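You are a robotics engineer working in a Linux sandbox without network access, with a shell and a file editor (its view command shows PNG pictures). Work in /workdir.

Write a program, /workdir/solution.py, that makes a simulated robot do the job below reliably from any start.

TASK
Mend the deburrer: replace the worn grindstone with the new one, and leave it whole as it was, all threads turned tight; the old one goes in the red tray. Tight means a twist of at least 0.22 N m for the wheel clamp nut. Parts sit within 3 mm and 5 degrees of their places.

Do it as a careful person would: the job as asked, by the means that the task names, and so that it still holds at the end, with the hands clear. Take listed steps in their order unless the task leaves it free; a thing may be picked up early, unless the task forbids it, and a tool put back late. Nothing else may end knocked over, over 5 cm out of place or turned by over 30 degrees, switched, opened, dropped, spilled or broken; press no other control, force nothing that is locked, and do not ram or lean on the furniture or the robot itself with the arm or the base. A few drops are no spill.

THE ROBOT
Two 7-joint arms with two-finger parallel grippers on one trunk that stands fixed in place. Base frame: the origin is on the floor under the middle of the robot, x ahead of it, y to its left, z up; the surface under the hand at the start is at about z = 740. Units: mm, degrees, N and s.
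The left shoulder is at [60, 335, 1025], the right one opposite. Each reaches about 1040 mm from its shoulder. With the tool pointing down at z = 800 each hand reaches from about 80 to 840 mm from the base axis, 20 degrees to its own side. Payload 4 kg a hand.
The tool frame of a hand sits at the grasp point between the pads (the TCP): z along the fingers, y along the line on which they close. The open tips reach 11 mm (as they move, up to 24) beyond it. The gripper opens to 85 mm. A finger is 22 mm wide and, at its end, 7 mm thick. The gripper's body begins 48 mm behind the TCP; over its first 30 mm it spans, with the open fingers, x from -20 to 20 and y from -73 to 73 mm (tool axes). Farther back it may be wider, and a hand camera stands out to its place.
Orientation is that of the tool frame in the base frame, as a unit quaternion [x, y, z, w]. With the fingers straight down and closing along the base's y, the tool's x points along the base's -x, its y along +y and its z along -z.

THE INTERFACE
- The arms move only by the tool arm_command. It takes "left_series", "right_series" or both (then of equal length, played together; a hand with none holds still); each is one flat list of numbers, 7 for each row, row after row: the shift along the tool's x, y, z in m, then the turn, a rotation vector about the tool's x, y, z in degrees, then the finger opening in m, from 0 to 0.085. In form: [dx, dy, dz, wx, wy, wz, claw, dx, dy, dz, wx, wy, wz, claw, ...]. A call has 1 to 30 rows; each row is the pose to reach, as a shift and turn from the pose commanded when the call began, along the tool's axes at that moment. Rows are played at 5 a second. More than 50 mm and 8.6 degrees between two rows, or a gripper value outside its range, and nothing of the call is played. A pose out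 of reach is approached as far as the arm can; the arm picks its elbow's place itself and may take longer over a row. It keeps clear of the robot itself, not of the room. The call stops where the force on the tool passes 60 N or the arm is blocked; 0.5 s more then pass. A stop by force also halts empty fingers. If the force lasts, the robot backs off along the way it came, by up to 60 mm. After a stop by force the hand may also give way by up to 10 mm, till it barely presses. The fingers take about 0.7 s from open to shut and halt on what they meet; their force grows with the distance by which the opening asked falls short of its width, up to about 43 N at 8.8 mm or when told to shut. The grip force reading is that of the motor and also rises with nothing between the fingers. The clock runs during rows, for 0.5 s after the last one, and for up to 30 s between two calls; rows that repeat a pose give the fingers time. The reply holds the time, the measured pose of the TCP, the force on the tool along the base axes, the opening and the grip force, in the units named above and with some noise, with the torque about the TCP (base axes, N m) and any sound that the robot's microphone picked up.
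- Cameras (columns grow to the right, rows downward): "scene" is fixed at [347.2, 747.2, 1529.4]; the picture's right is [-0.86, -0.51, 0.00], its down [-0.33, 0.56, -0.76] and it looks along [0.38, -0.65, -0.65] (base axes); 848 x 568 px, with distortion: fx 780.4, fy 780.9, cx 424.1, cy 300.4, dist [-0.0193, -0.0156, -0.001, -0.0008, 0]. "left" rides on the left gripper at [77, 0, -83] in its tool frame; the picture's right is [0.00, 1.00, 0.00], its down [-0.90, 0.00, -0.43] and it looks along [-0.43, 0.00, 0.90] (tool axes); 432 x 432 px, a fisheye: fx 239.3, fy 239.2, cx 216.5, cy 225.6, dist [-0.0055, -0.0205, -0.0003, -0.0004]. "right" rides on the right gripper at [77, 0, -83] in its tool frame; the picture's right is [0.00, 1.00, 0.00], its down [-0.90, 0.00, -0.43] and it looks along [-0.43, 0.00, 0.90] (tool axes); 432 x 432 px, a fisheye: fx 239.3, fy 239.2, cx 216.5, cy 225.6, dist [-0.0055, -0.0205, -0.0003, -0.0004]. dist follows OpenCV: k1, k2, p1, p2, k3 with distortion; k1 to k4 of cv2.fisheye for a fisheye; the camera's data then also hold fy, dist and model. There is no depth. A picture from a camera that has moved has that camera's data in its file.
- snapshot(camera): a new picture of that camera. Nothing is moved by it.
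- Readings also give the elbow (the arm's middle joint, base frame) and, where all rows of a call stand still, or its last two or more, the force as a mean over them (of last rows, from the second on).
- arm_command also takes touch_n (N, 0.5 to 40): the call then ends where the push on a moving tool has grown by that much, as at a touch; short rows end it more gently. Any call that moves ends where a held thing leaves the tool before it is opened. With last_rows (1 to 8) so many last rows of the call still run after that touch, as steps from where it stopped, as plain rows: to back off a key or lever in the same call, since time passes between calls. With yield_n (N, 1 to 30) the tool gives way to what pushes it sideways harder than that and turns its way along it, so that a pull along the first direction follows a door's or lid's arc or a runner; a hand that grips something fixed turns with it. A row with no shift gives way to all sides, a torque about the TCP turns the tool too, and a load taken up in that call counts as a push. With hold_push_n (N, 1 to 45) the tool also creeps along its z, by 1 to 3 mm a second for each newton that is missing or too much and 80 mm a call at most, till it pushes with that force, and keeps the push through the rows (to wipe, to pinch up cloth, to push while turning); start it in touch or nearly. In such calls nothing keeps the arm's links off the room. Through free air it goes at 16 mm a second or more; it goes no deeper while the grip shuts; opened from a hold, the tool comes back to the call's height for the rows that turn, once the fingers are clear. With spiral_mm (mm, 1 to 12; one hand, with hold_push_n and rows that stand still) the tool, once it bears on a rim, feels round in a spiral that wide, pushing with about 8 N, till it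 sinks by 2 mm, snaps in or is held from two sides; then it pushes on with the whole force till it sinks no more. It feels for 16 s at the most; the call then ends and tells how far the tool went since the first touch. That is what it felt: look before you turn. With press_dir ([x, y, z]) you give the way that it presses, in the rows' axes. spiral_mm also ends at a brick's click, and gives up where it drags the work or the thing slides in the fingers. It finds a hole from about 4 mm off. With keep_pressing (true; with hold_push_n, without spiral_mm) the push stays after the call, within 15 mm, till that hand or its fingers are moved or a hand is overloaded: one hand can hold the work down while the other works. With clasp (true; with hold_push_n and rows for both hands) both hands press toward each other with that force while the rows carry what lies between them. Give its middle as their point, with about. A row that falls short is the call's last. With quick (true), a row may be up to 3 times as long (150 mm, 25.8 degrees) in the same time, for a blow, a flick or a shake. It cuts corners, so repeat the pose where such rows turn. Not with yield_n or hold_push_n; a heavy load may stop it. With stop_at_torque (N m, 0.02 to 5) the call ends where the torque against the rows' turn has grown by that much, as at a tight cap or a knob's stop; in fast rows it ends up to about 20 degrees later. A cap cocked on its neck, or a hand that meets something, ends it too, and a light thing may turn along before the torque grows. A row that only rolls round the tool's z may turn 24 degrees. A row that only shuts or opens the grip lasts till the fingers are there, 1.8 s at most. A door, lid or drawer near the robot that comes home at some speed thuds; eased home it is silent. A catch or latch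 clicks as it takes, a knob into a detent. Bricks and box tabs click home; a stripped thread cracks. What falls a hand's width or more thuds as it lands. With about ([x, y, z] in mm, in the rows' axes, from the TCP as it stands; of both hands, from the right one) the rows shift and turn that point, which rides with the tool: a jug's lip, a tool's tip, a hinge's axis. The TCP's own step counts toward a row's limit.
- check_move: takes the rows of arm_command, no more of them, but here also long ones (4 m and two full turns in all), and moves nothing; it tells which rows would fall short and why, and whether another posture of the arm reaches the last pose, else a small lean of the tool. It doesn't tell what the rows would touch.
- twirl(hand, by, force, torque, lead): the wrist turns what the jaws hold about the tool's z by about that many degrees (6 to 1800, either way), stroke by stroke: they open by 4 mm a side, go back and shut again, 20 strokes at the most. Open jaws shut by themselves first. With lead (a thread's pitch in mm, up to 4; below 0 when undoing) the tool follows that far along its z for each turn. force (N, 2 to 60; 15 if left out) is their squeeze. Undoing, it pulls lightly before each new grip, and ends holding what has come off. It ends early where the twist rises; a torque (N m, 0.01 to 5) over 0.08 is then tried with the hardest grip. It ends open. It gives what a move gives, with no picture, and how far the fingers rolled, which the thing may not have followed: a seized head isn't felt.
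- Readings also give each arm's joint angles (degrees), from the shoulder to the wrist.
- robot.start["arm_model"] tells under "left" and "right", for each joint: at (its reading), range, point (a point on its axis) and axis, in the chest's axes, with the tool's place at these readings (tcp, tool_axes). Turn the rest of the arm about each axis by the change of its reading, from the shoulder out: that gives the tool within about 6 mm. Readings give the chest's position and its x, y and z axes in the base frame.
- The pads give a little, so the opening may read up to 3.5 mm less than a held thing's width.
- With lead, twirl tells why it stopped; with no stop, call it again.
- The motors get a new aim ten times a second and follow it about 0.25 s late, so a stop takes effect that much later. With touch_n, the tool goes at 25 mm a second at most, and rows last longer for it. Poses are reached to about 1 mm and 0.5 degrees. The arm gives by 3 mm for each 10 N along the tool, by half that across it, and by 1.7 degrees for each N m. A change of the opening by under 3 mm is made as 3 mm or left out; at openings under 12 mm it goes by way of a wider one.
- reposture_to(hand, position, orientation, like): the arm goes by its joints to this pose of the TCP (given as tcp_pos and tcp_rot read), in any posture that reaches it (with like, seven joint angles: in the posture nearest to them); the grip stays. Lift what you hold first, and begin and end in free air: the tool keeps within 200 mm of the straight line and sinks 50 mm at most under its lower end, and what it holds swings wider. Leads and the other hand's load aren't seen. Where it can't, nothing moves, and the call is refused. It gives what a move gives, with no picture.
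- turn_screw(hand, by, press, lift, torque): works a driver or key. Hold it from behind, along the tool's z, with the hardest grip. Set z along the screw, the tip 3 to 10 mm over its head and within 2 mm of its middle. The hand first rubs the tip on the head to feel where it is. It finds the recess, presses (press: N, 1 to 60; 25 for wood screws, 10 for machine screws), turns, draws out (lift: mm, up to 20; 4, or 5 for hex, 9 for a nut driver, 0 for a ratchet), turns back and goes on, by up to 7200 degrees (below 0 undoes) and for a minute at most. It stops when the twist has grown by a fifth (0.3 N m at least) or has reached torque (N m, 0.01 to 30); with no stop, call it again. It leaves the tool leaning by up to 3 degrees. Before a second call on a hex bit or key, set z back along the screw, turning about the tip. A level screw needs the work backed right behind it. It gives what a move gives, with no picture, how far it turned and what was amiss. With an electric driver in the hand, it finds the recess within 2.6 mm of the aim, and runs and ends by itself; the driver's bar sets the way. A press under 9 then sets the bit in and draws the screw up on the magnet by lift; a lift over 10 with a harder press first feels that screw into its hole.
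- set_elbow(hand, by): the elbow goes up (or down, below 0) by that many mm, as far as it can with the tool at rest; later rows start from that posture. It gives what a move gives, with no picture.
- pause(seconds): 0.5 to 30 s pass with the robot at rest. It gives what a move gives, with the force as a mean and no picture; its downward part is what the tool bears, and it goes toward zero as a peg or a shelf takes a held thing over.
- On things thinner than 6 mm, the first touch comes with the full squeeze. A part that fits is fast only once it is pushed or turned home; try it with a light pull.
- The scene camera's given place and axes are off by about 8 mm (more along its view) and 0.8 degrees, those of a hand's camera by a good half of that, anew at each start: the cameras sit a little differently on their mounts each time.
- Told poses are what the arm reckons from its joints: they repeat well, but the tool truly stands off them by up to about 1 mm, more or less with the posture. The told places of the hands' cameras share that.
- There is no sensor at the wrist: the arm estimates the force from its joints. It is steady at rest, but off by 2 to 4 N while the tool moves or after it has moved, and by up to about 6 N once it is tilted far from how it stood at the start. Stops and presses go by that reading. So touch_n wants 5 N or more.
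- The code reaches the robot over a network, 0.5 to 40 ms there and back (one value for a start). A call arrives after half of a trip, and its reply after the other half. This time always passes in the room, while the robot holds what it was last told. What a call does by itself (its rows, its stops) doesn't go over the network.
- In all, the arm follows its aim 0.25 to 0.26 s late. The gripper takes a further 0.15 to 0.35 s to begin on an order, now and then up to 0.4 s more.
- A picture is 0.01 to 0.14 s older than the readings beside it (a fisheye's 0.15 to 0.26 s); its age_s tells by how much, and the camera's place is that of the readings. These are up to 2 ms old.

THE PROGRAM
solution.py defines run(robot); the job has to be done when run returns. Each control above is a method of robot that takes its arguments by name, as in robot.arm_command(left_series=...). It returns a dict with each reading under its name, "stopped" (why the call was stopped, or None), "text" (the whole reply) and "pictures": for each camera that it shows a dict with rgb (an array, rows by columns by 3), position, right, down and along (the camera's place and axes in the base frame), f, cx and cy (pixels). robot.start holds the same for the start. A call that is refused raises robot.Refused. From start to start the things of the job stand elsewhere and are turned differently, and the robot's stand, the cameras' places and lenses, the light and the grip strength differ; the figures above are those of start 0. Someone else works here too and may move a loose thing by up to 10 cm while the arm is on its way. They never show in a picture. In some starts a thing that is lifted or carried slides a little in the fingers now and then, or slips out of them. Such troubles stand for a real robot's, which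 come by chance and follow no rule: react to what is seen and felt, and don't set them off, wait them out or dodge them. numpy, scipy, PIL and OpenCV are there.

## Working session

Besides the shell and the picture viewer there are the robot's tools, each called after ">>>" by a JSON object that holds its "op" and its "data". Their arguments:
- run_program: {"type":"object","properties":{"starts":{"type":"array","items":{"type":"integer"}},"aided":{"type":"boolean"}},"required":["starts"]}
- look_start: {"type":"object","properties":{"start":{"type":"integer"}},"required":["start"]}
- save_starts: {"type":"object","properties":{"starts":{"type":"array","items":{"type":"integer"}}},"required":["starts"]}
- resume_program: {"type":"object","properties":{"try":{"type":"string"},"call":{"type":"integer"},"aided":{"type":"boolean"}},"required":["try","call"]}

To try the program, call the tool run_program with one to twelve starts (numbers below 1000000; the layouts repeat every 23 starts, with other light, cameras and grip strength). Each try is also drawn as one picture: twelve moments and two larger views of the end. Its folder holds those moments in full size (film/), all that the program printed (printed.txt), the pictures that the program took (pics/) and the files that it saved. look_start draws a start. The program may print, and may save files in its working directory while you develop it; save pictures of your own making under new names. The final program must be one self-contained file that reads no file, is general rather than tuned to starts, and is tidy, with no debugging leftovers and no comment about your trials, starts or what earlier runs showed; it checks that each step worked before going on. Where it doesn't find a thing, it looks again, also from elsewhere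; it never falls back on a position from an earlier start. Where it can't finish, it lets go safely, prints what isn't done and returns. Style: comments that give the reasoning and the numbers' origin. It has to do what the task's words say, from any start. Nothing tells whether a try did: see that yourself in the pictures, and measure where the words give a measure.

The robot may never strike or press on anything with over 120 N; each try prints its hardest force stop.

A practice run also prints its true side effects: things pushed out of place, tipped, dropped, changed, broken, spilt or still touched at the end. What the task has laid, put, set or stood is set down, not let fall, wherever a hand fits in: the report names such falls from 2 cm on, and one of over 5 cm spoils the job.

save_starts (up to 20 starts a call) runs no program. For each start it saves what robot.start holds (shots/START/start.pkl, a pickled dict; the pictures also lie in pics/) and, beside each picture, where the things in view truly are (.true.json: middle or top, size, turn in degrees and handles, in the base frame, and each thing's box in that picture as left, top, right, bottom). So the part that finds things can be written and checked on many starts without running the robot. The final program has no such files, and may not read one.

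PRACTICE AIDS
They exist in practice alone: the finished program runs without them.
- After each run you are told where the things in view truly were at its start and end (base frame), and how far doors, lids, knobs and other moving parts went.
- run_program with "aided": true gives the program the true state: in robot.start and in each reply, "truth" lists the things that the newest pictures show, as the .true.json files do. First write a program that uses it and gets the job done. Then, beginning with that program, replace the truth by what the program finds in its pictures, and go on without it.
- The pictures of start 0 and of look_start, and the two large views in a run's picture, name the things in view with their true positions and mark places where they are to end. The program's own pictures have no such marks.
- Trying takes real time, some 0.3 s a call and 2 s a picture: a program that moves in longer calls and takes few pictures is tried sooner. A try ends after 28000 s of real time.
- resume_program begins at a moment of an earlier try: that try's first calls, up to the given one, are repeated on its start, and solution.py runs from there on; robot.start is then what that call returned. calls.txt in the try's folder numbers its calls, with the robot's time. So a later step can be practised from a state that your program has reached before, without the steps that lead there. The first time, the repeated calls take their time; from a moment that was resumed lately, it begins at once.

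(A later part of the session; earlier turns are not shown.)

View /workdir/pics/z0.png

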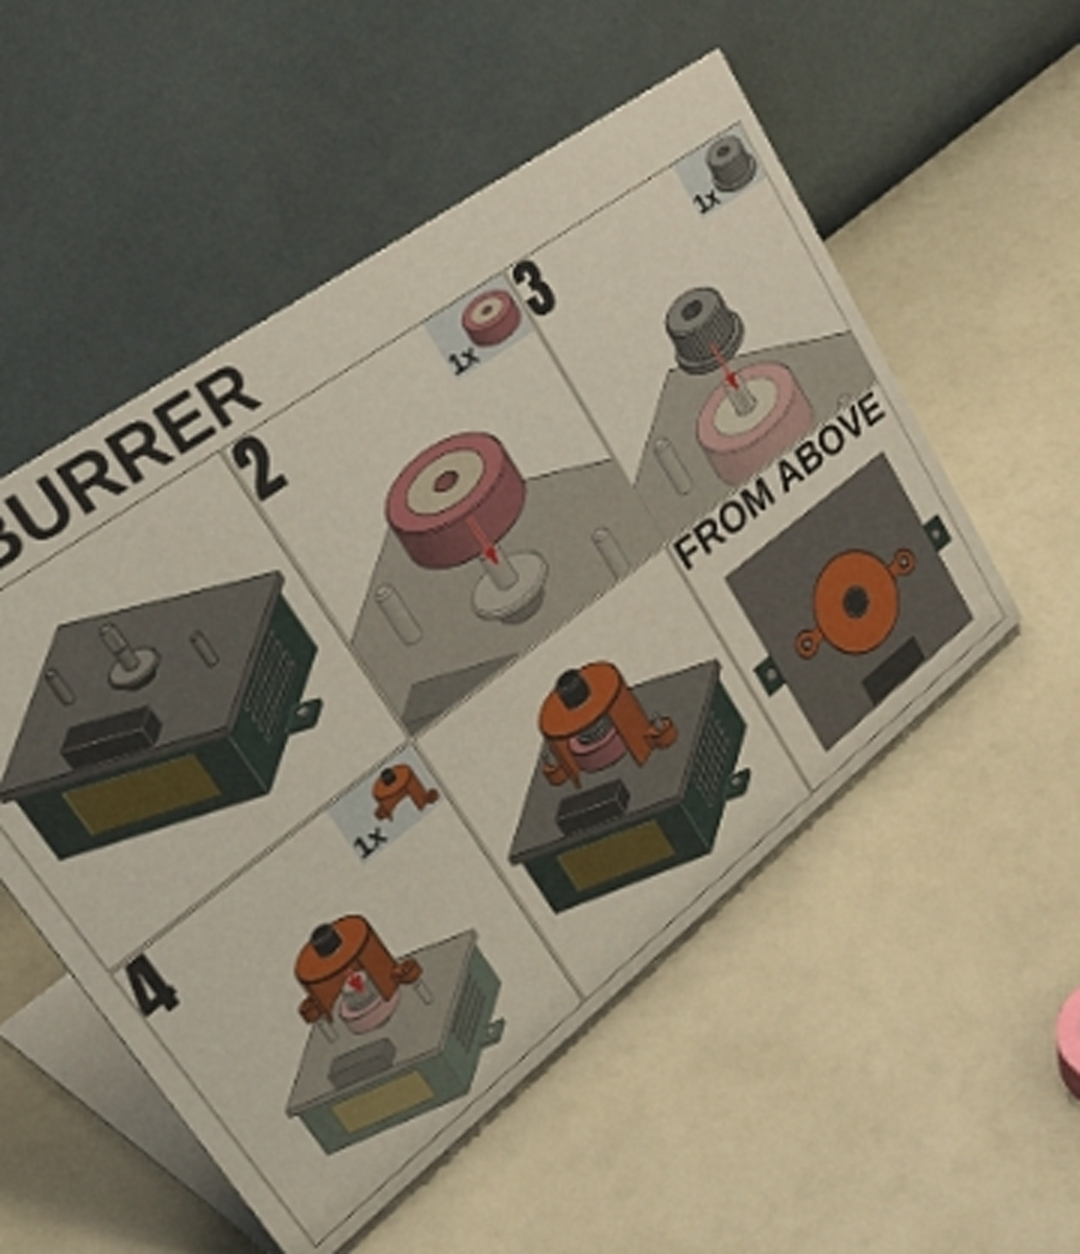

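View /workdir/pics/z1.png

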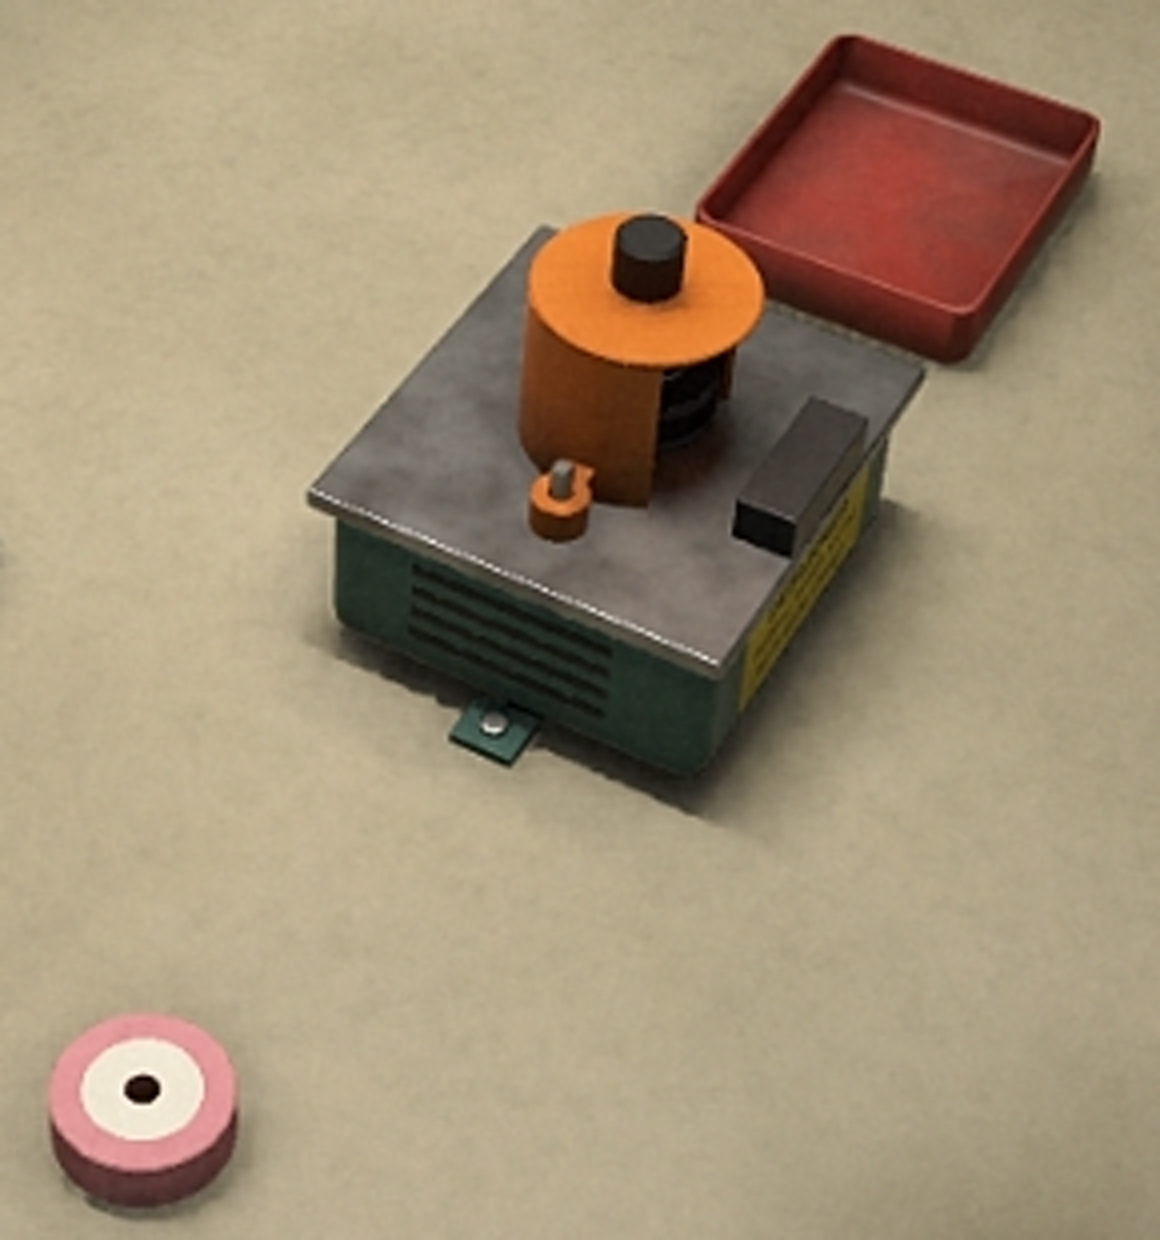

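View /workdir/pics/ov0.png

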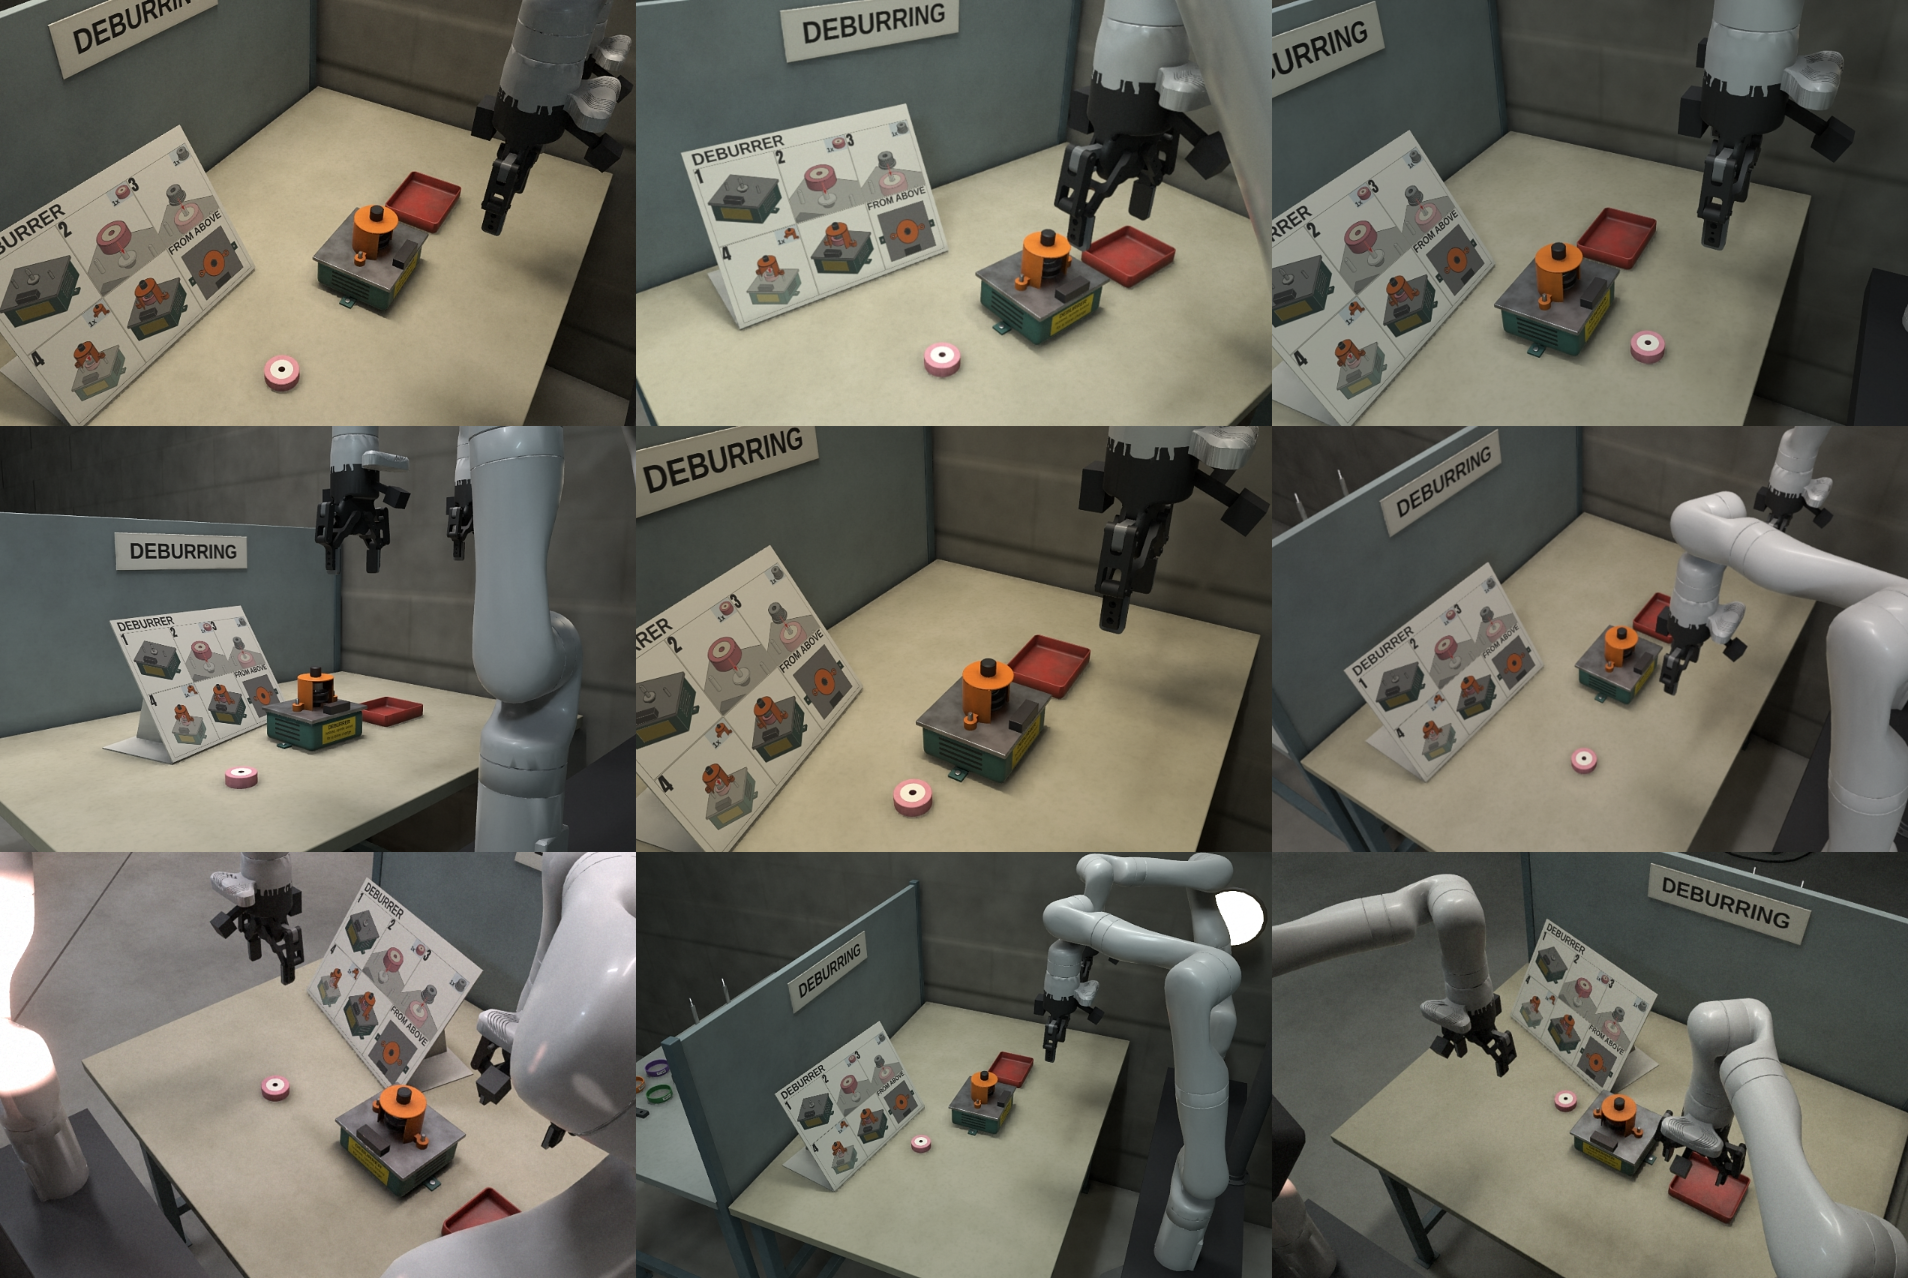

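View /workdir/pics/ov1.png

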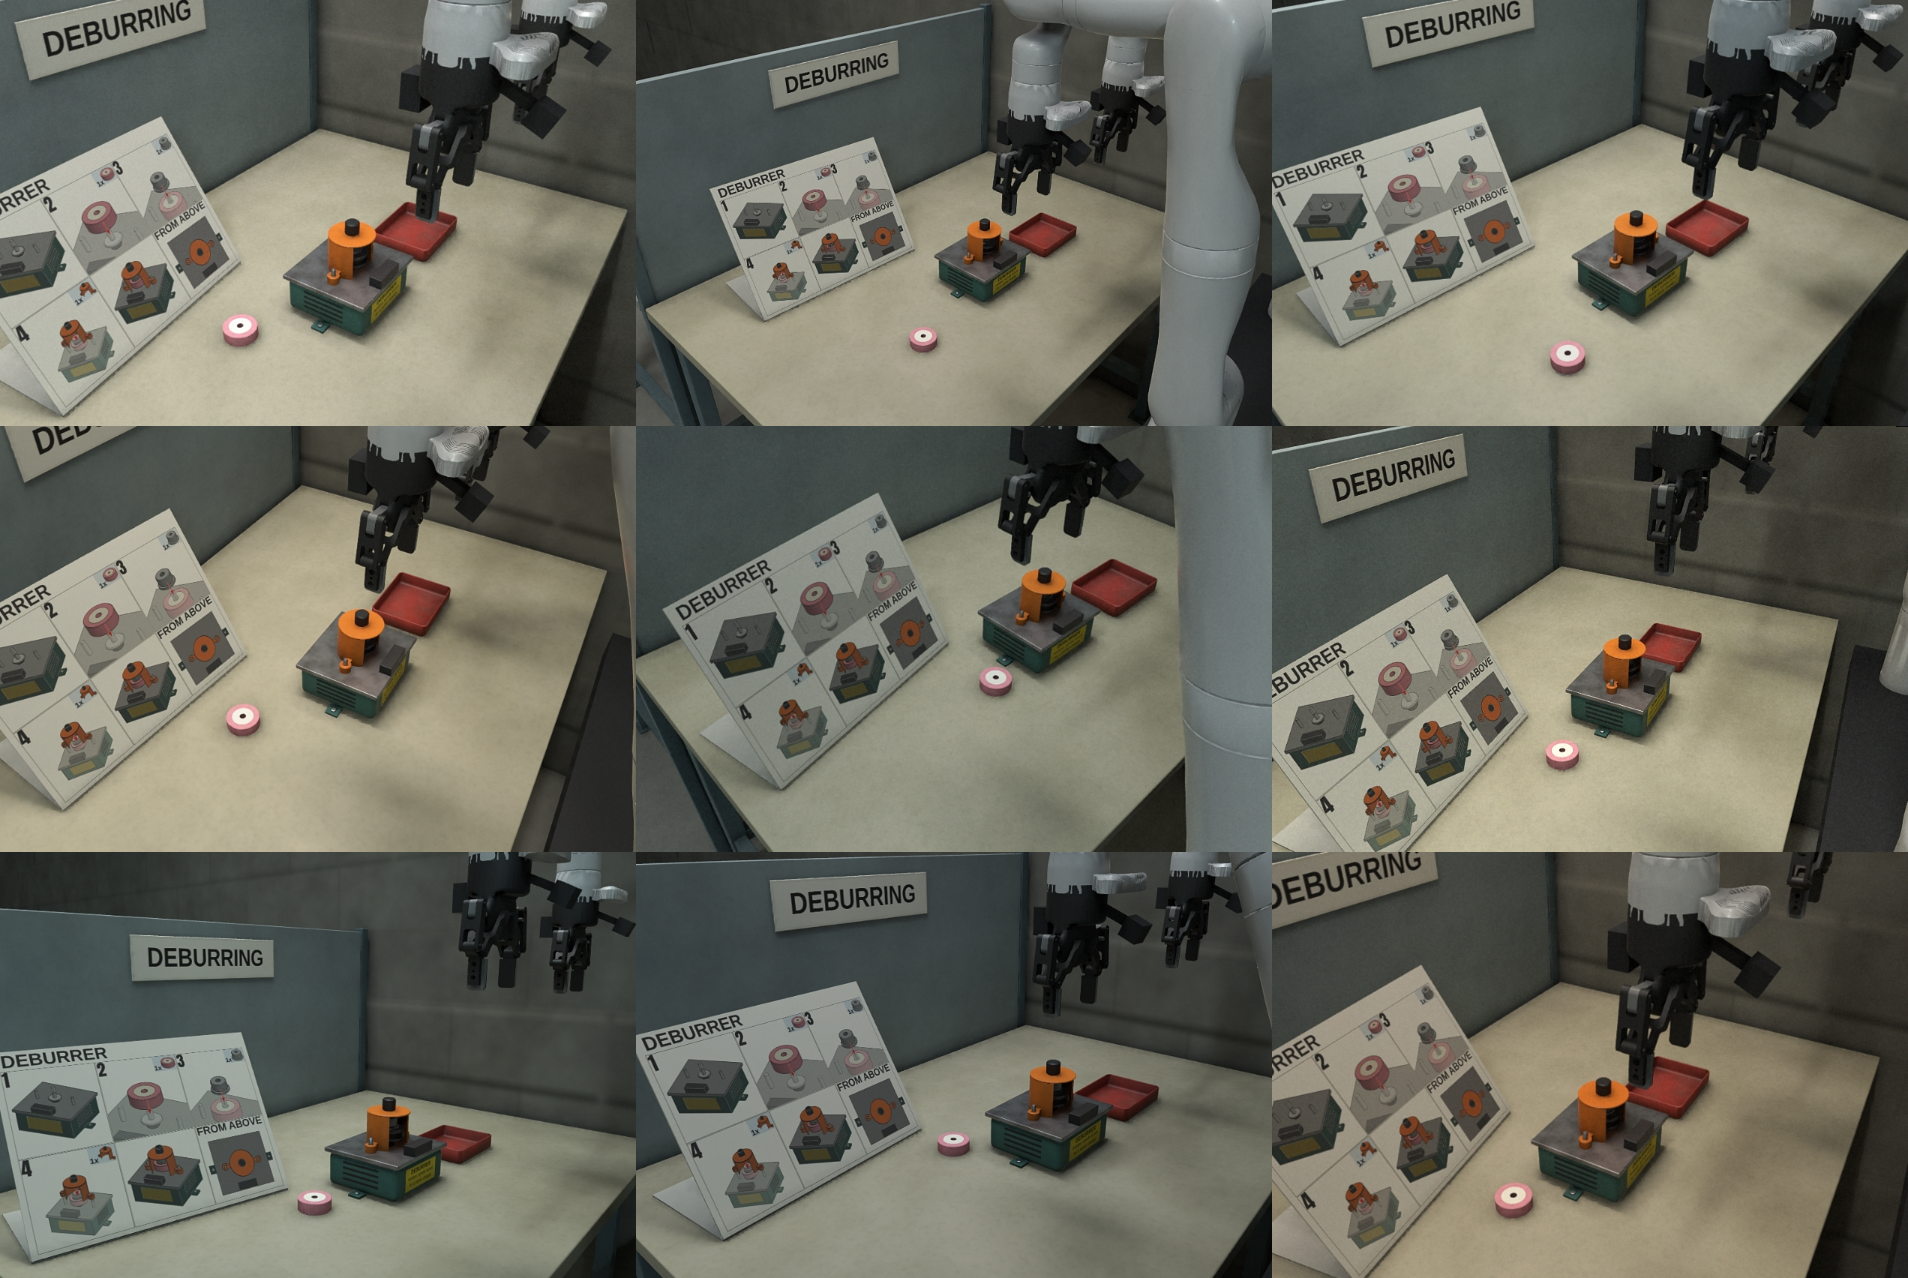

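```bash
cd /workdir; cat > lib0.py <<'E'
import numpy as np, cv2, json, pickle
from scipy.spatial.transform import Rotation as Rot
DOWN = Rot.from_quat([0,1,0,0])
def down(yaw=0., pitch=0.):
    return Rot.from_euler('z',yaw,degrees=True)*Rot.from_euler('y',pitch,degrees=True)*DOWN
class Arm:
    def __init__(s, robot, side):
        s.r=robot; s.side=side; s.last=robot.start; s.sync(robot.start); s.claw=robot.start[side+'_width']
        s.claw=min(s.claw,85)
    def sync(s, rep):
        s.p=np.array(rep[s.side+'_tcp_pos'],float); s.R=Rot.from_quat(rep[s.side+'_tcp_rot'])
    def move(s,p=None,R=None,claw=None,step=40,rest=0,quiet=False,**kw):
        p=s.p if p is None else np.array(p,float); R=s.R if R is None else R
        if claw is not None: s.claw=claw
        d=s.R.inv().apply(p-s.p); w=(s.R.inv()*R).as_rotvec(degrees=True)
        n=int(max(1,np.ceil(np.linalg.norm(d)/step),np.ceil(np.linalg.norm(w)/8)))
        rows=[]
        for i in list(range(1,n+1))+[n]*rest:
            rows+=list(d*i/n/1000)+list(w*i/n)+[s.claw/1000]
        rep=s.r.arm_command(**{s.side+'_series':[float(x) for x in rows]},**kw)
        s.last=rep
        if rep['stopped'] or 'hold_push_n' in kw: s.sync(rep)
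        else: s.p=p; s.R=R
        if not quiet: s.show(rep,f'move {np.round(p,1)} {kw}')
        return rep
    def show(s,rep,tag=''):
        k=s.side
        print(tag,'->',rep['clock'],rep[k+'_tcp_pos'],np.round((Rot.from_quat(rep[k+'_tcp_rot'])*DOWN.inv()).as_euler('xyz',degrees=True),1),'F',rep[k+'_force'],'T',rep[k+'_wrist_torque'],'w',rep[k+'_width'],rep[k+'_finger_force'],'J',rep[k+'_joint angles'],rep['stopped'],list(rep.get('pictures',{})))
def truth(rep,name):
    for t in rep['truth']:
        if t['name']==name and 'centre' in t: return t
E
cat lib0.py > solution.py; cat >> solution.py <<'E'
def run(robot):
    print(robot.start['truth'])
    L=Arm(robot,'left'); R=Arm(robot,'right')
    c=np.array([655.,10,0])
    L.move([400,330,1112])
    rep=R.move([c[0]-130,c[1],950],down(0)); print(rep['text']); print(rep.keys())
    rep=robot.snapshot(camera='right'); print(rep['text'])
    rep=R.move([c[0]-180,c[1],830],down(0,-45))
    robot.snapshot(camera='right')
    rep=R.move([c[0]-130,c[1],950],down(0))
    rep=R.move([c[0],c[1],1000],down(0))
    robot.snapshot(camera='right')
    rep=R.move([c[0],c[1],930],down(0))
    robot.snapshot(camera='right')
    rep=R.move([c[0],c[1],893],down(0))
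    robot.snapshot(camera='right')
    rep=R.move(claw=0,rest=4);print(rep['text'])
    rep=robot.pause(seconds=0.6); R.show(rep)
    rep=R.move([c[0],c[1],893+30],step=10);print(rep['text'])
    rep=R.move([c[0],c[1],893+80],step=20);print(rep['text'])
    rep=robot.pause(seconds=0.6); R.show(rep)
    robot.snapshot(camera='right')
    robot.snapshot(camera='scene')
    rep=R.move([c[0]-200,c[1]-170,893+80])
    rep=R.move([c[0]-200,c[1]-170,893-55])
    rep=R.move([c[0]-200,c[1]-170,893-75],touch_n=6,step=5);print(rep['text'])
    rep=R.move(claw=60,rest=3)
    rep=R.move(R.p+[0,0,130],claw=85)
    robot.snapshot(camera='right')
    rep=R.move([c[0],c[1],950])
    robot.snapshot(camera='right')
    rep=R.move([c[0],c[1],900])
    robot.snapshot(camera='right')
    robot.snapshot(camera='scene')
E
python3 -c "
import cv2
im=cv2.imread('shots/3/pics/000_scene.png')
cv2.imwrite('pics/z1.png',cv2.resize(im[300:450,340:510],None,fx=6,fy=6,interpolation=cv2.INTER_CUBIC))"
```

```text
(no output)
```

View /workdir/pics/z1.png

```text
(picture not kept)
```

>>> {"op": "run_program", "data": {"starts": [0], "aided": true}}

```text
start 0: the program ran to its end; ended at 30 s after 30 calls; force stops 0; side effects: none; picture: runs/002_start0/film.png
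truly, at the start (base frame, mm): grindstone middle [669.0, 295.0, 750.0], turned 14.0 degrees; wheel hood middle [655.0, 10.0, 853.0], turned -90.0 degrees; wheel clamp nut middle [655.0, 10.0, 854.0], turned -90.0 degrees; worn grindstone middle [655.0, 10.0, 834.0], turned -90.0 degrees; red tray top [650.0, -230.0, 744.0], turned -90.0 degrees; red tray middle [650.0, -230.0, 755.0], turned -90.0 degrees
truly, at the end (base frame, mm): grindstone middle [669.0, 295.0, 750.0], turned 14.0 degrees; wheel hood middle [454.0, -160.0, 783.0], turned -90.0 degrees; wheel clamp nut middle [655.0, 10.0, 854.0], turned -90.0 degrees; worn grindstone middle [655.0, 10.0, 834.0], turned -90.0 degrees; red tray top [650.0, -230.0, 744.0], turned -90.0 degrees; red tray middle [650.0, -230.0, 755.0], turned -90.0 degrees; deburrer leaflet middle [955.0, 321.0, 873.0], turned -93.0 degrees
, 9.5, 970.1] [-0.1 -0.1  0. ] F [0.9, -0.8, -1.2] T [0.24, 0.19, -0.07] w 24.1 38.3 J [25.2, 63.7, -36.9, 18.2, 33.4, 101.3, 143.8] None []
move [ 455. -160.  973.] {} -> 21.6 [448.3, -160.1, 969.6] [ 0.  -0.2  0. ] F [1.2, -1.4, -1.0] T [0.29, 0.31, 0.0] w 24.1 37.8 J [-9.1, 27.2, -47.8, 95.8, 21.8, 66.6, 135.6] None []
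move [ 455. -160.  838.] {} -> 22.9 [448.8, -159.9, 834.7] [-0.1 -0.1  0. ] F [1.1, -1.5, -2.0] T [0.22, 0.15, 0.08] w 24.1 38.5 J [-2.8, 38.3, -39.5, 107.0, 33.1, 46.6, 125.8] None []
move [ 455. -160.  818.] {'touch_n': 6} -> 24.0 [448.8, -160.4, 828.7] [-0.1 -0.1  0. ] F [0.8, -2.5, 0.7] T [0.23, 0.2, 0.18] w 24.1 37.6 J [-2.6, 38.9, -39.1, 107.3, 33.6, 45.9, 125.4] stopped in row 3 (right hand): the force on the tool changed by as much as was asked; the commanded pose now lies on the row's line, as far along as the tool got []
clock: 24.0
left_tcp_pos: [400.1, 330.3, 1112.2]
left_tcp_rot: [0.0, 1.0, 0.0, 0.0]
left_force: [-0.3, -0.6, -0.9]
left_wrist_torque: [-0.02, 0.01, -0.09]
left_width: 85.1
left_finger_force: 0.1
left_joint angles: [-40.2, 6.5, -44.9, 89.5, 4.6, 85.9, 175.2]
left_elbow: [87.8, 363.0, 1442.9]
right_tcp_pos: [448.8, -160.4, 828.7]
right_tcp_rot: [0.0, 1.0, -0.001, 0.001]
right_force: [0.8, -2.5, 0.7]
right_wrist_torque: [0.23, 0.2, 0.18]
right_width: 24.1
right_finger_force: 37.6
right_joint angles: [-2.6, 38.9, -39.1, 107.3, 33.6, 45.9, 125.4]
right_elbow: [321.0, -349.0, 1355.0]
right joints allow a turn about the tool's z of: [360.0, -80.0]
chest position: [0.0, -0.1, 1024.8]
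chest axes: [[1.0, 0.0, 0.0], [0.0, 1.0, 0.0], [0.0, 0.0, 1.0]]
stopped in row 3 (right hand): the force on the tool changed by as much as was asked; the commanded pose now lies on the row's line, as far along as the tool got
move [ 448.8 -160.4  828.7] {} -> 25.9 [448.8, -160.4, 828.7] [-0.1  0.   0. ] F [1.0, -2.0, -0.1] T [0.24, 0.16, 0.15] w 60.1 0.1 J [-2.6, 38.9, -39.1, 107.3, 33.6, 45.9, 125.4] None []
move [ 448.8 -160.4  958.7] {} -> 27.2 [448.3, -160.5, 958.6] [ 0.  -0.1  0. ] F [0.6, -0.9, -0.5] T [0.17, 0.15, -0.01] w 84.8 0.0 J [-9.1, 28.2, -48.1, 97.0, 22.9, 65.1, 134.6] None []
move [655.  10. 950.] {} -> 29.4 [654.9, 9.6, 950.8] [-0.1  0.1 -0. ] F [0.0, -2.6, -0.4] T [0.41, -0.03, -0.02] w 84.8 0.1 J [24.9, 65.3, -36.7, 18.4, 33.4, 99.7, 144.1] None []
move [655.  10. 900.] {} -> 30.3 [654.8, 9.7, 900.8] [-0.1 -0.1  0. ] F [0.5, -2.1, 0.2] T [0.27, 0.0, 0.03] w 84.8 0.0 J [22.1, 65.2, -36.7, 29.6, 33.0, 90.4, 140.8] None []
```

```bash
cd /workdir; ls -R runs | head -70; cat runs/002_start0/printed.txt | head -150; cat runs/002_start0/calls.txt | cut -c1-200
```

```text
runs:
002_start0

runs/002_start0:
calls.txt
film
film.png
pics
printed.txt
solution.py

runs/002_start0/film:
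00_0s.png
01_6s.png
02_6s.png
03_11s.png
04_17s.png
05_17s.png
06_19s.png
07_19s.png
08_26s.png
09_30s.png
10_30s.png
11_30s.png

runs/002_start0/pics:
000_left.json
000_left.png
000_right.json
000_right.png
000_scene.json
000_scene.png
003_right.json
003_right.png
006_right.json
006_right.png
009_right.json
009_right.png
012_right.json
012_right.png
014_right.json
014_right.png
021_right.json
021_right.png
022_scene.json
022_scene.png
029_right.json
029_right.png
031_right.json
031_right.png
033_right.json
033_right.png
034_scene.json
034_scene.png
[{'name': 'grindstone', 'centre': [669.0, 295.0, 750.0], 'size': [56.0, 56.0, 20.0], 'yaw': 14.0, 'tilt': 0, 'foot_top_z': [740.0, 760.0]}, {'name': 'wheel hood', 'centre': [655.0, 10.0, 853.0], 'size': [128.0, 78.0, 87.0], 'yaw': -90.0, 'tilt': 0, 'foot_top_z': [810.0, 897.0]}, {'name': 'wheel clamp nut', 'centre': [655.0, 10.0, 854.0], 'size': [36.0, 36.0, 20.0], 'yaw': -90.0, 'tilt': 0, 'foot_top_z': [844.0, 864.0]}, {'name': 'worn grindstone', 'centre': [655.0, 10.0, 834.0], 'size': [56.0, 56.0, 20.0], 'yaw': -90.0, 'tilt': 0, 'foot_top_z': [824.0, 844.0]}, {'name': 'red tray', 'top': [650.0, -230.0, 744.0], 'size': [134.0, 104.0], 'yaw': -90.0}, {'name': 'red tray', 'centre': [650.0, -230.0, 755.0], 'size': [150.0, 120.0, 30.0], 'yaw': -90.0, 'tilt': 0, 'foot_top_z': [740.0, 770.0]}]
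move [ 400.  330. 1112.] {} -> 2.0 [400.1, 330.7, 1112.2] [-0.1 -0.1  0. ] F [-0.4, -1.7, -1.7] T [0.09, 0.0, -0.05] w 85.1 0.1 J [-40.5, 6.4, -45.0, 89.5, 4.5, 85.9, 175.3] None []
move [525.  10. 950.] {} -> 3.5 [525.0, 11.0, 949.4] [-0.2  0.2 -0. ] F [0.6, -1.3, -0.3] T [0.13, -0.03, 0.06] w 85.1 0.1 J [20.2, 45.3, -34.9, 63.8, 24.6, 78.0, 128.2] None []
clock: 3.5
left_tcp_pos: [400.1, 330.2, 1112.2]
left_tcp_rot: [0.0, 1.0, 0.0, 0.0]
left_force: [-1.3, -1.0, -1.6]
left_wrist_torque: [-0.12, -0.12, -0.05]
left_width: 85.1
left_finger_force: 0.1
left_joint angles: [-40.2, 6.5, -44.9, 89.5, 4.6, 85.9, 175.2]
left_elbow: [87.8, 363.0, 1442.9]
right_tcp_pos: [525.0, 11.0, 949.4]
right_tcp_rot: [0.0, 1.0, -0.002, -0.002]
right_force: [0.6, -1.3, -0.3]
right_wrist_torque: [0.13, -0.03, 0.06]
right_width: 85.1
right_finger_force: 0.1
right_joint angles: [20.2, 45.3, -34.9, 63.8, 24.6, 78.0, 128.2]
right_elbow: [341.0, -234.0, 1323.1]
right joints allow a turn about the tool's z of: [340.0, -60.0]
chest position: [0.0, -0.1, 1024.8]
chest axes: [[1.0, 0.0, 0.0], [0.0, 1.0, 0.0], [0.0, 0.0, 1.0]]
dict_keys(['stopped', 'text', 'clock', 'left_tcp_pos', 'left_tcp_rot', 'left_force', 'left_wrist_torque', 'left_width', 'left_finger_force', 'left_joint angles', 'left_elbow', 'right_tcp_pos', 'right_tcp_rot', 'right_force', 'right_wrist_torque', 'right_width', 'right_finger_force', 'right_joint angles', 'right_elbow', "right joints allow a turn about the tool's z of", 'chest position', 'chest axes', 'truth', 'pictures'])
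taken
move [475.  10. 830.] {} -> 5.9 [474.7, 9.7, 829.6] [  0.1 -44.7  -0.1] F [-0.9, -1.9, -0.9] T [0.33, -0.22, 0.22] w 85.1 0.1 J [56.4, 41.4, -4.8, 117.0, 96.6, 40.7, 32.1] None []
move [525.  10. 950.] {} -> 8.4 [524.3, 10.2, 950.2] [ 0.1 -0.1  0.3] F [0.2, -1.7, -0.4] T [0.21, 0.05, 0.01] w 85.1 0.0 J [16.6, 47.1, -43.4, 64.4, 30.9, 79.2, 124.5] None []
move [ 655.   10. 1000.] {} -> 10.1 [648.4, 9.6, 997.5] [ 0.1 -0.1  0.3] F [-0.3, -2.2, 0.2] T [0.15, -0.04, 0.04] w 85.1 0.1 J [29.4, 67.1, -36.8, 2.6, 36.2, 110.6, 149.2] None []
move [655.  10. 930.] {} -> 11.4 [648.5, 9.8, 927.4] [-0.1 -0.1  0.2] F [0.6, -1.5, -0.8] T [0.28, 0.12, 0.08] w 85.1 0.1 J [22.3, 63.6, -38.3, 28.4, 33.9, 93.2, 140.7] None []
move [655.  10. 893.] {} -> 12.2 [649.6, 9.2, 892.4] [-0.  -0.3  0.2] F [1.2, -1.8, 1.4] T [0.22, 0.16, -0.06] w 85.1 0.1 J [20.9, 64.3, -38.0, 34.2, 33.9, 87.5, 139.0] None []
move [655.  10. 893.] {} -> 15.0 [649.8, 9.8, 898.7] [ 0.1 -0.5 -0. ] F [1.0, -1.8, 8.7] T [0.07, 0.19, 0.11] w 24.1 38.1 J [21.1, 64.1, -38.0, 33.3, 33.8, 88.2, 139.1] None []
clock: 15.0
left_tcp_pos: [400.0, 330.3, 1112.3]
left_tcp_rot: [0.0, 1.0, 0.0, 0.0]
left_force: [0.3, -0.1, -1.2]
left_mean force: [0.1, -0.17, -1.32]
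left_wrist_torque: [-0.25, 0.08, -0.13]
left_width: 85.1
left_finger_force: 0.1
left_joint angles: [-40.2, 6.5, -44.9, 89.5, 4.6, 85.9, 175.2]
left_elbow: [87.8, 363.0, 1442.9]
right_tcp_pos: [649.8, 9.8, 898.7]
right_tcp_rot: [0.0, 1.0, 0.001, 0.004]
right_force: [1.0, -1.8, 8.7]
right_mean force: [0.7, -2.43, 7.6]
right_wrist_torque: [0.07, 0.19, 0.11]
right_width: 24.1
right_finger_force: 38.1
right_joint angles: [21.1, 64.1, -38.0, 33.3, 33.8, 88.2, 139.1]
right_elbow: [414.1, -201.2, 1212.1]
right joints allow a turn about the tool's z of: [330.0, -40.0]
chest position: [-0.2, -0.1, 1024.8]
chest axes: [[1.0, 0.0, 0.0002], [0.0, 1.0, 0.0], [-0.0002, 0.0, 1.0]]
 -> 16.1 [649.8, 9.8, 898.7] [ 0.  -0.5  0. ] F [0.6, -3.0, 8.9] T [0.67, 0.19, 0.17] w 24.1 38.7 J [21.2, 64.1, -37.9, 33.3, 33.8, 88.3, 139.1] None []
move [655.  10. 923.] {} -> 17.2 [648.9, 10.2, 919.4] [-0.1 -0.3  0.2] F [3.4, -1.0, -3.0] T [0.28, 0.1, -0.04] w 24.1 38.2 J [22.0, 63.4, -37.8, 30.4, 33.6, 91.3, 140.2] None []
clock: 17.2
left_tcp_pos: [400.3, 330.3, 1112.1]
left_tcp_rot: [0.0, 1.0, 0.0, 0.0]
left_force: [0.4, -0.1, -1.3]
left_wrist_torque: [-0.26, 0.08, -0.16]
left_width: 85.1
left_finger_force: 0.1
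left_joint angles: [-40.2, 6.5, -44.9, 89.5, 4.6, 85.9, 175.2]
left_elbow: [87.8, 363.0, 1442.9]
right_tcp_pos: [648.9, 10.2, 919.4]
right_tcp_rot: [-0.002, 1.0, -0.001, 0.003]
right_force: [3.4, -1.0, -3.0]
right_wrist_torque: [0.28, 0.1, -0.04]
right_width: 24.1
right_finger_force: 38.2
right_joint angles: [22.0, 63.4, -37.8, 30.4, 33.6, 91.3, 140.2]
right_elbow: [410.2, -195.9, 1216.9]
right joints allow a turn about the tool's z of: [330.0, -40.0]
chest position: [0.1, -0.1, 1024.8]
chest axes: [[1.0, 0.0, -0.0001], [0.0, 1.0, 0.0], [0.0001, 0.0, 1.0]]
move [655.  10. 973.] {} -> 18.3 [647.8, 9.8, 970.1] [-0.1  0.   0. ] F [0.8, -0.7, -1.5] T [0.22, 0.19, -0.06] w 24.1 38.5 J [25.3, 63.7, -36.9, 18.2, 33.4, 101.4, 143.8] None []
clock: 18.3
left_tcp_pos: [400.2, 330.3, 1112.2]
left_tcp_rot: [0.0, 1.0, 0.0, 0.0]
left_force: [0.3, -0.5, -1.3]
left_wrist_torque: [-0.2, 0.03, -0.14]
left_width: 85.1
left_finger_force: 0.1
left_joint angles: [-40.2, 6.5, -44.9, 89.5, 4.6, 85.9, 175.2]
left_elbow: [87.8, 363.0, 1442.9]
right_tcp_pos: [647.8, 9.8, 970.1]
right_tcp_rot: [0.0, 1.0, -0.001, 0.0]
right_force: [0.8, -0.7, -1.5]
right_wrist_torque: [0.22, 0.19, -0.06]
right_width: 24.1
right_finger_force: 38.5
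right_joint angles: [25.3, 63.7, -36.9, 18.2, 33.4, 101.4, 143.8]
right_elbow: [403.0, -176.1, 1214.0]
right joints allow a turn about the tool's z of: [320.0, -30.0]
chest position: [0.0, -0.1, 1024.8]
chest axes: [[1.0, 0.0, -0.0001], [0.0, 1.0, 0.0], [0.0001, 0.0, 1.0]]
 -> 19.4 [648.2, 9.5, 970.1] [-0.1 -0.1  0. ] F [0.9, -0.8, -1.2] T [0.24, 0.19, -0.07] w 24.1 38.3 J [25.2, 63.7, -36.9, 18.2, 33.4, 101.3, 143.8] None []
move [ 455. -160.  973.] {} -> 21.6 [448.3, -160.1, 969.6] [ 0.  -0.2  0. ] F [1.2, -1.4, -1.0] T [0.29, 0.31, 0.0] w 24.1 37.8 J [-9.1, 27.2, -47.8, 95.8, 21.8, 66.6, 135.6] None []
move [ 455. -160.  838.] {} -> 22.9 [448.8, -159.9, 834.7] [-0.1 -0.1  0. ] F [1.1, -1.5, -2.0] T [0.22, 0.15, 0.08] w 24.1 38.5 J [-2.8, 38.3, -39.5, 107.0, 33.1, 46.6, 125.8] None []
move [ 455. -160.  818.] {'touch_n': 6} -> 24.0 [448.8, -160.4, 828.7] [-0.1 -0.1  0. ] F [0.8, -2.5, 0.7] T [0.23, 0.2, 0.18] w 24.1 37.6 J [-2.6, 38.9, -39.1, 107.3, 33.6, 45.9, 125.4] stopped in row 3 (right hand): the force on the tool changed by as much as was asked; the commanded pose now lies on the row's line, as far along as the tool got []
clock: 24.0
left_tcp_pos: [400.1, 330.3, 1112.2]
left_tcp_rot: [0.0, 1.0, 0.0, 0.0]
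left_force: [-0.3, -0.6, -0.9]
left_wrist_torque: [-0.02, 0.01, -0.09]
left_width: 85.1
left_finger_force: 0.1
left_joint angles: [-40.2, 6.5, -44.9, 89.5, 4.6, 85.9, 175.2]
left_elbow: [87.8, 363.0, 1442.9]
right_tcp_pos: [448.8, -160.4, 828.7]
right_tcp_rot: [0.0, 1.0, -0.001, 0.001]
right_force: [0.8, -2.5, 0.7]
right_wrist_torque: [0.23, 0.2, 0.18]
right_width: 24.1
right_finger_force: 37.6
right_joint angles: [-2.6, 38.9, -39.1, 107.3, 33.6, 45.9, 125.4]
right_elbow: [321.0, -349.0, 1355.0]
right joints allow a turn about the tool's z of: [360.0, -80.0]
chest position: [0.0, -0.1, 1024.8]
chest axes: [[1.0, 0.0, 0.0], [0.0, 1.0, 0.0], [0.0, 0.0, 1.0]]
stopped in row 3 (right hand): the force on the tool changed by as much as was asked; the commanded pose now lies on the row's line, as far along as the tool got
move [ 448.8 -160.4  828.7] {} -> 25.9 [448.8, -160.4, 828.7] [-0.1  0.   0. ] F [1.0, -2.0, -0.1] T [0.24, 0.16, 0.15] w 60.1 0.1 J [-2.6, 38.9, -39.1, 107.3, 33.6, 45.9, 125.4] None []
move [ 448.8 -160.4  958.7] {} -> 27.2 [448.3, -160.5, 958.6] [ 0.  -0.1  0. ] F [0.6, -0.9, -0.5] T [0.17, 0.15, -0.01] w 84.8 0.0 J [-9.1, 28.2, -48.1, 97.0, 22.9, 65.1, 134.6] None []
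move [655.  10. 950.] {} -> 29.4 [654.9, 9.6, 950.8] [-0.1  0.1 -0. ] F [0.0, -2.6, -0.4] T [0.41, -0.03, -0.02] w 84.8 0.1 J [24.9, 65.3, -36.7, 18.4, 33.4, 99.7, 144.1] None []
move [655.  10. 900.] {} -> 30.3 [654.8, 9.7, 900.8] [-0.1 -0.1  0. ] F [0.5, -2.1, 0.2] T [0.27, 0.0, 0.03] w 84.8 0.0 J [22.1, 65.2, -36.7, 29.6, 33.0, 90.4, 140.8] None []
1 2.0 s arm_command
2 3.5 s arm_command
3 3.5 s snapshot
4 5.9 s arm_command
5 5.9 s snapshot
6 8.4 s arm_command
7 10.1 s arm_command
8 10.1 s snapshot
9 11.4 s arm_command
10 11.4 s snapshot
11 12.2 s arm_command
12 12.2 s snapshot
13 15.0 s arm_command
14 16.1 s pause
15 17.2 s arm_command
16 18.3 s arm_command
17 19.4 s pause
18 19.4 s snapshot
19 19.4 s snapshot
20 21.6 s arm_command
21 22.9 s arm_command
22 24.0 s arm_command
23 25.9 s arm_command
24 27.2 s arm_command
25 27.2 s snapshot
26 29.4 s arm_command
27 29.4 s snapshot
28 30.3 s arm_command
29 30.3 s snapshot
30 30.4 s snapshot
```

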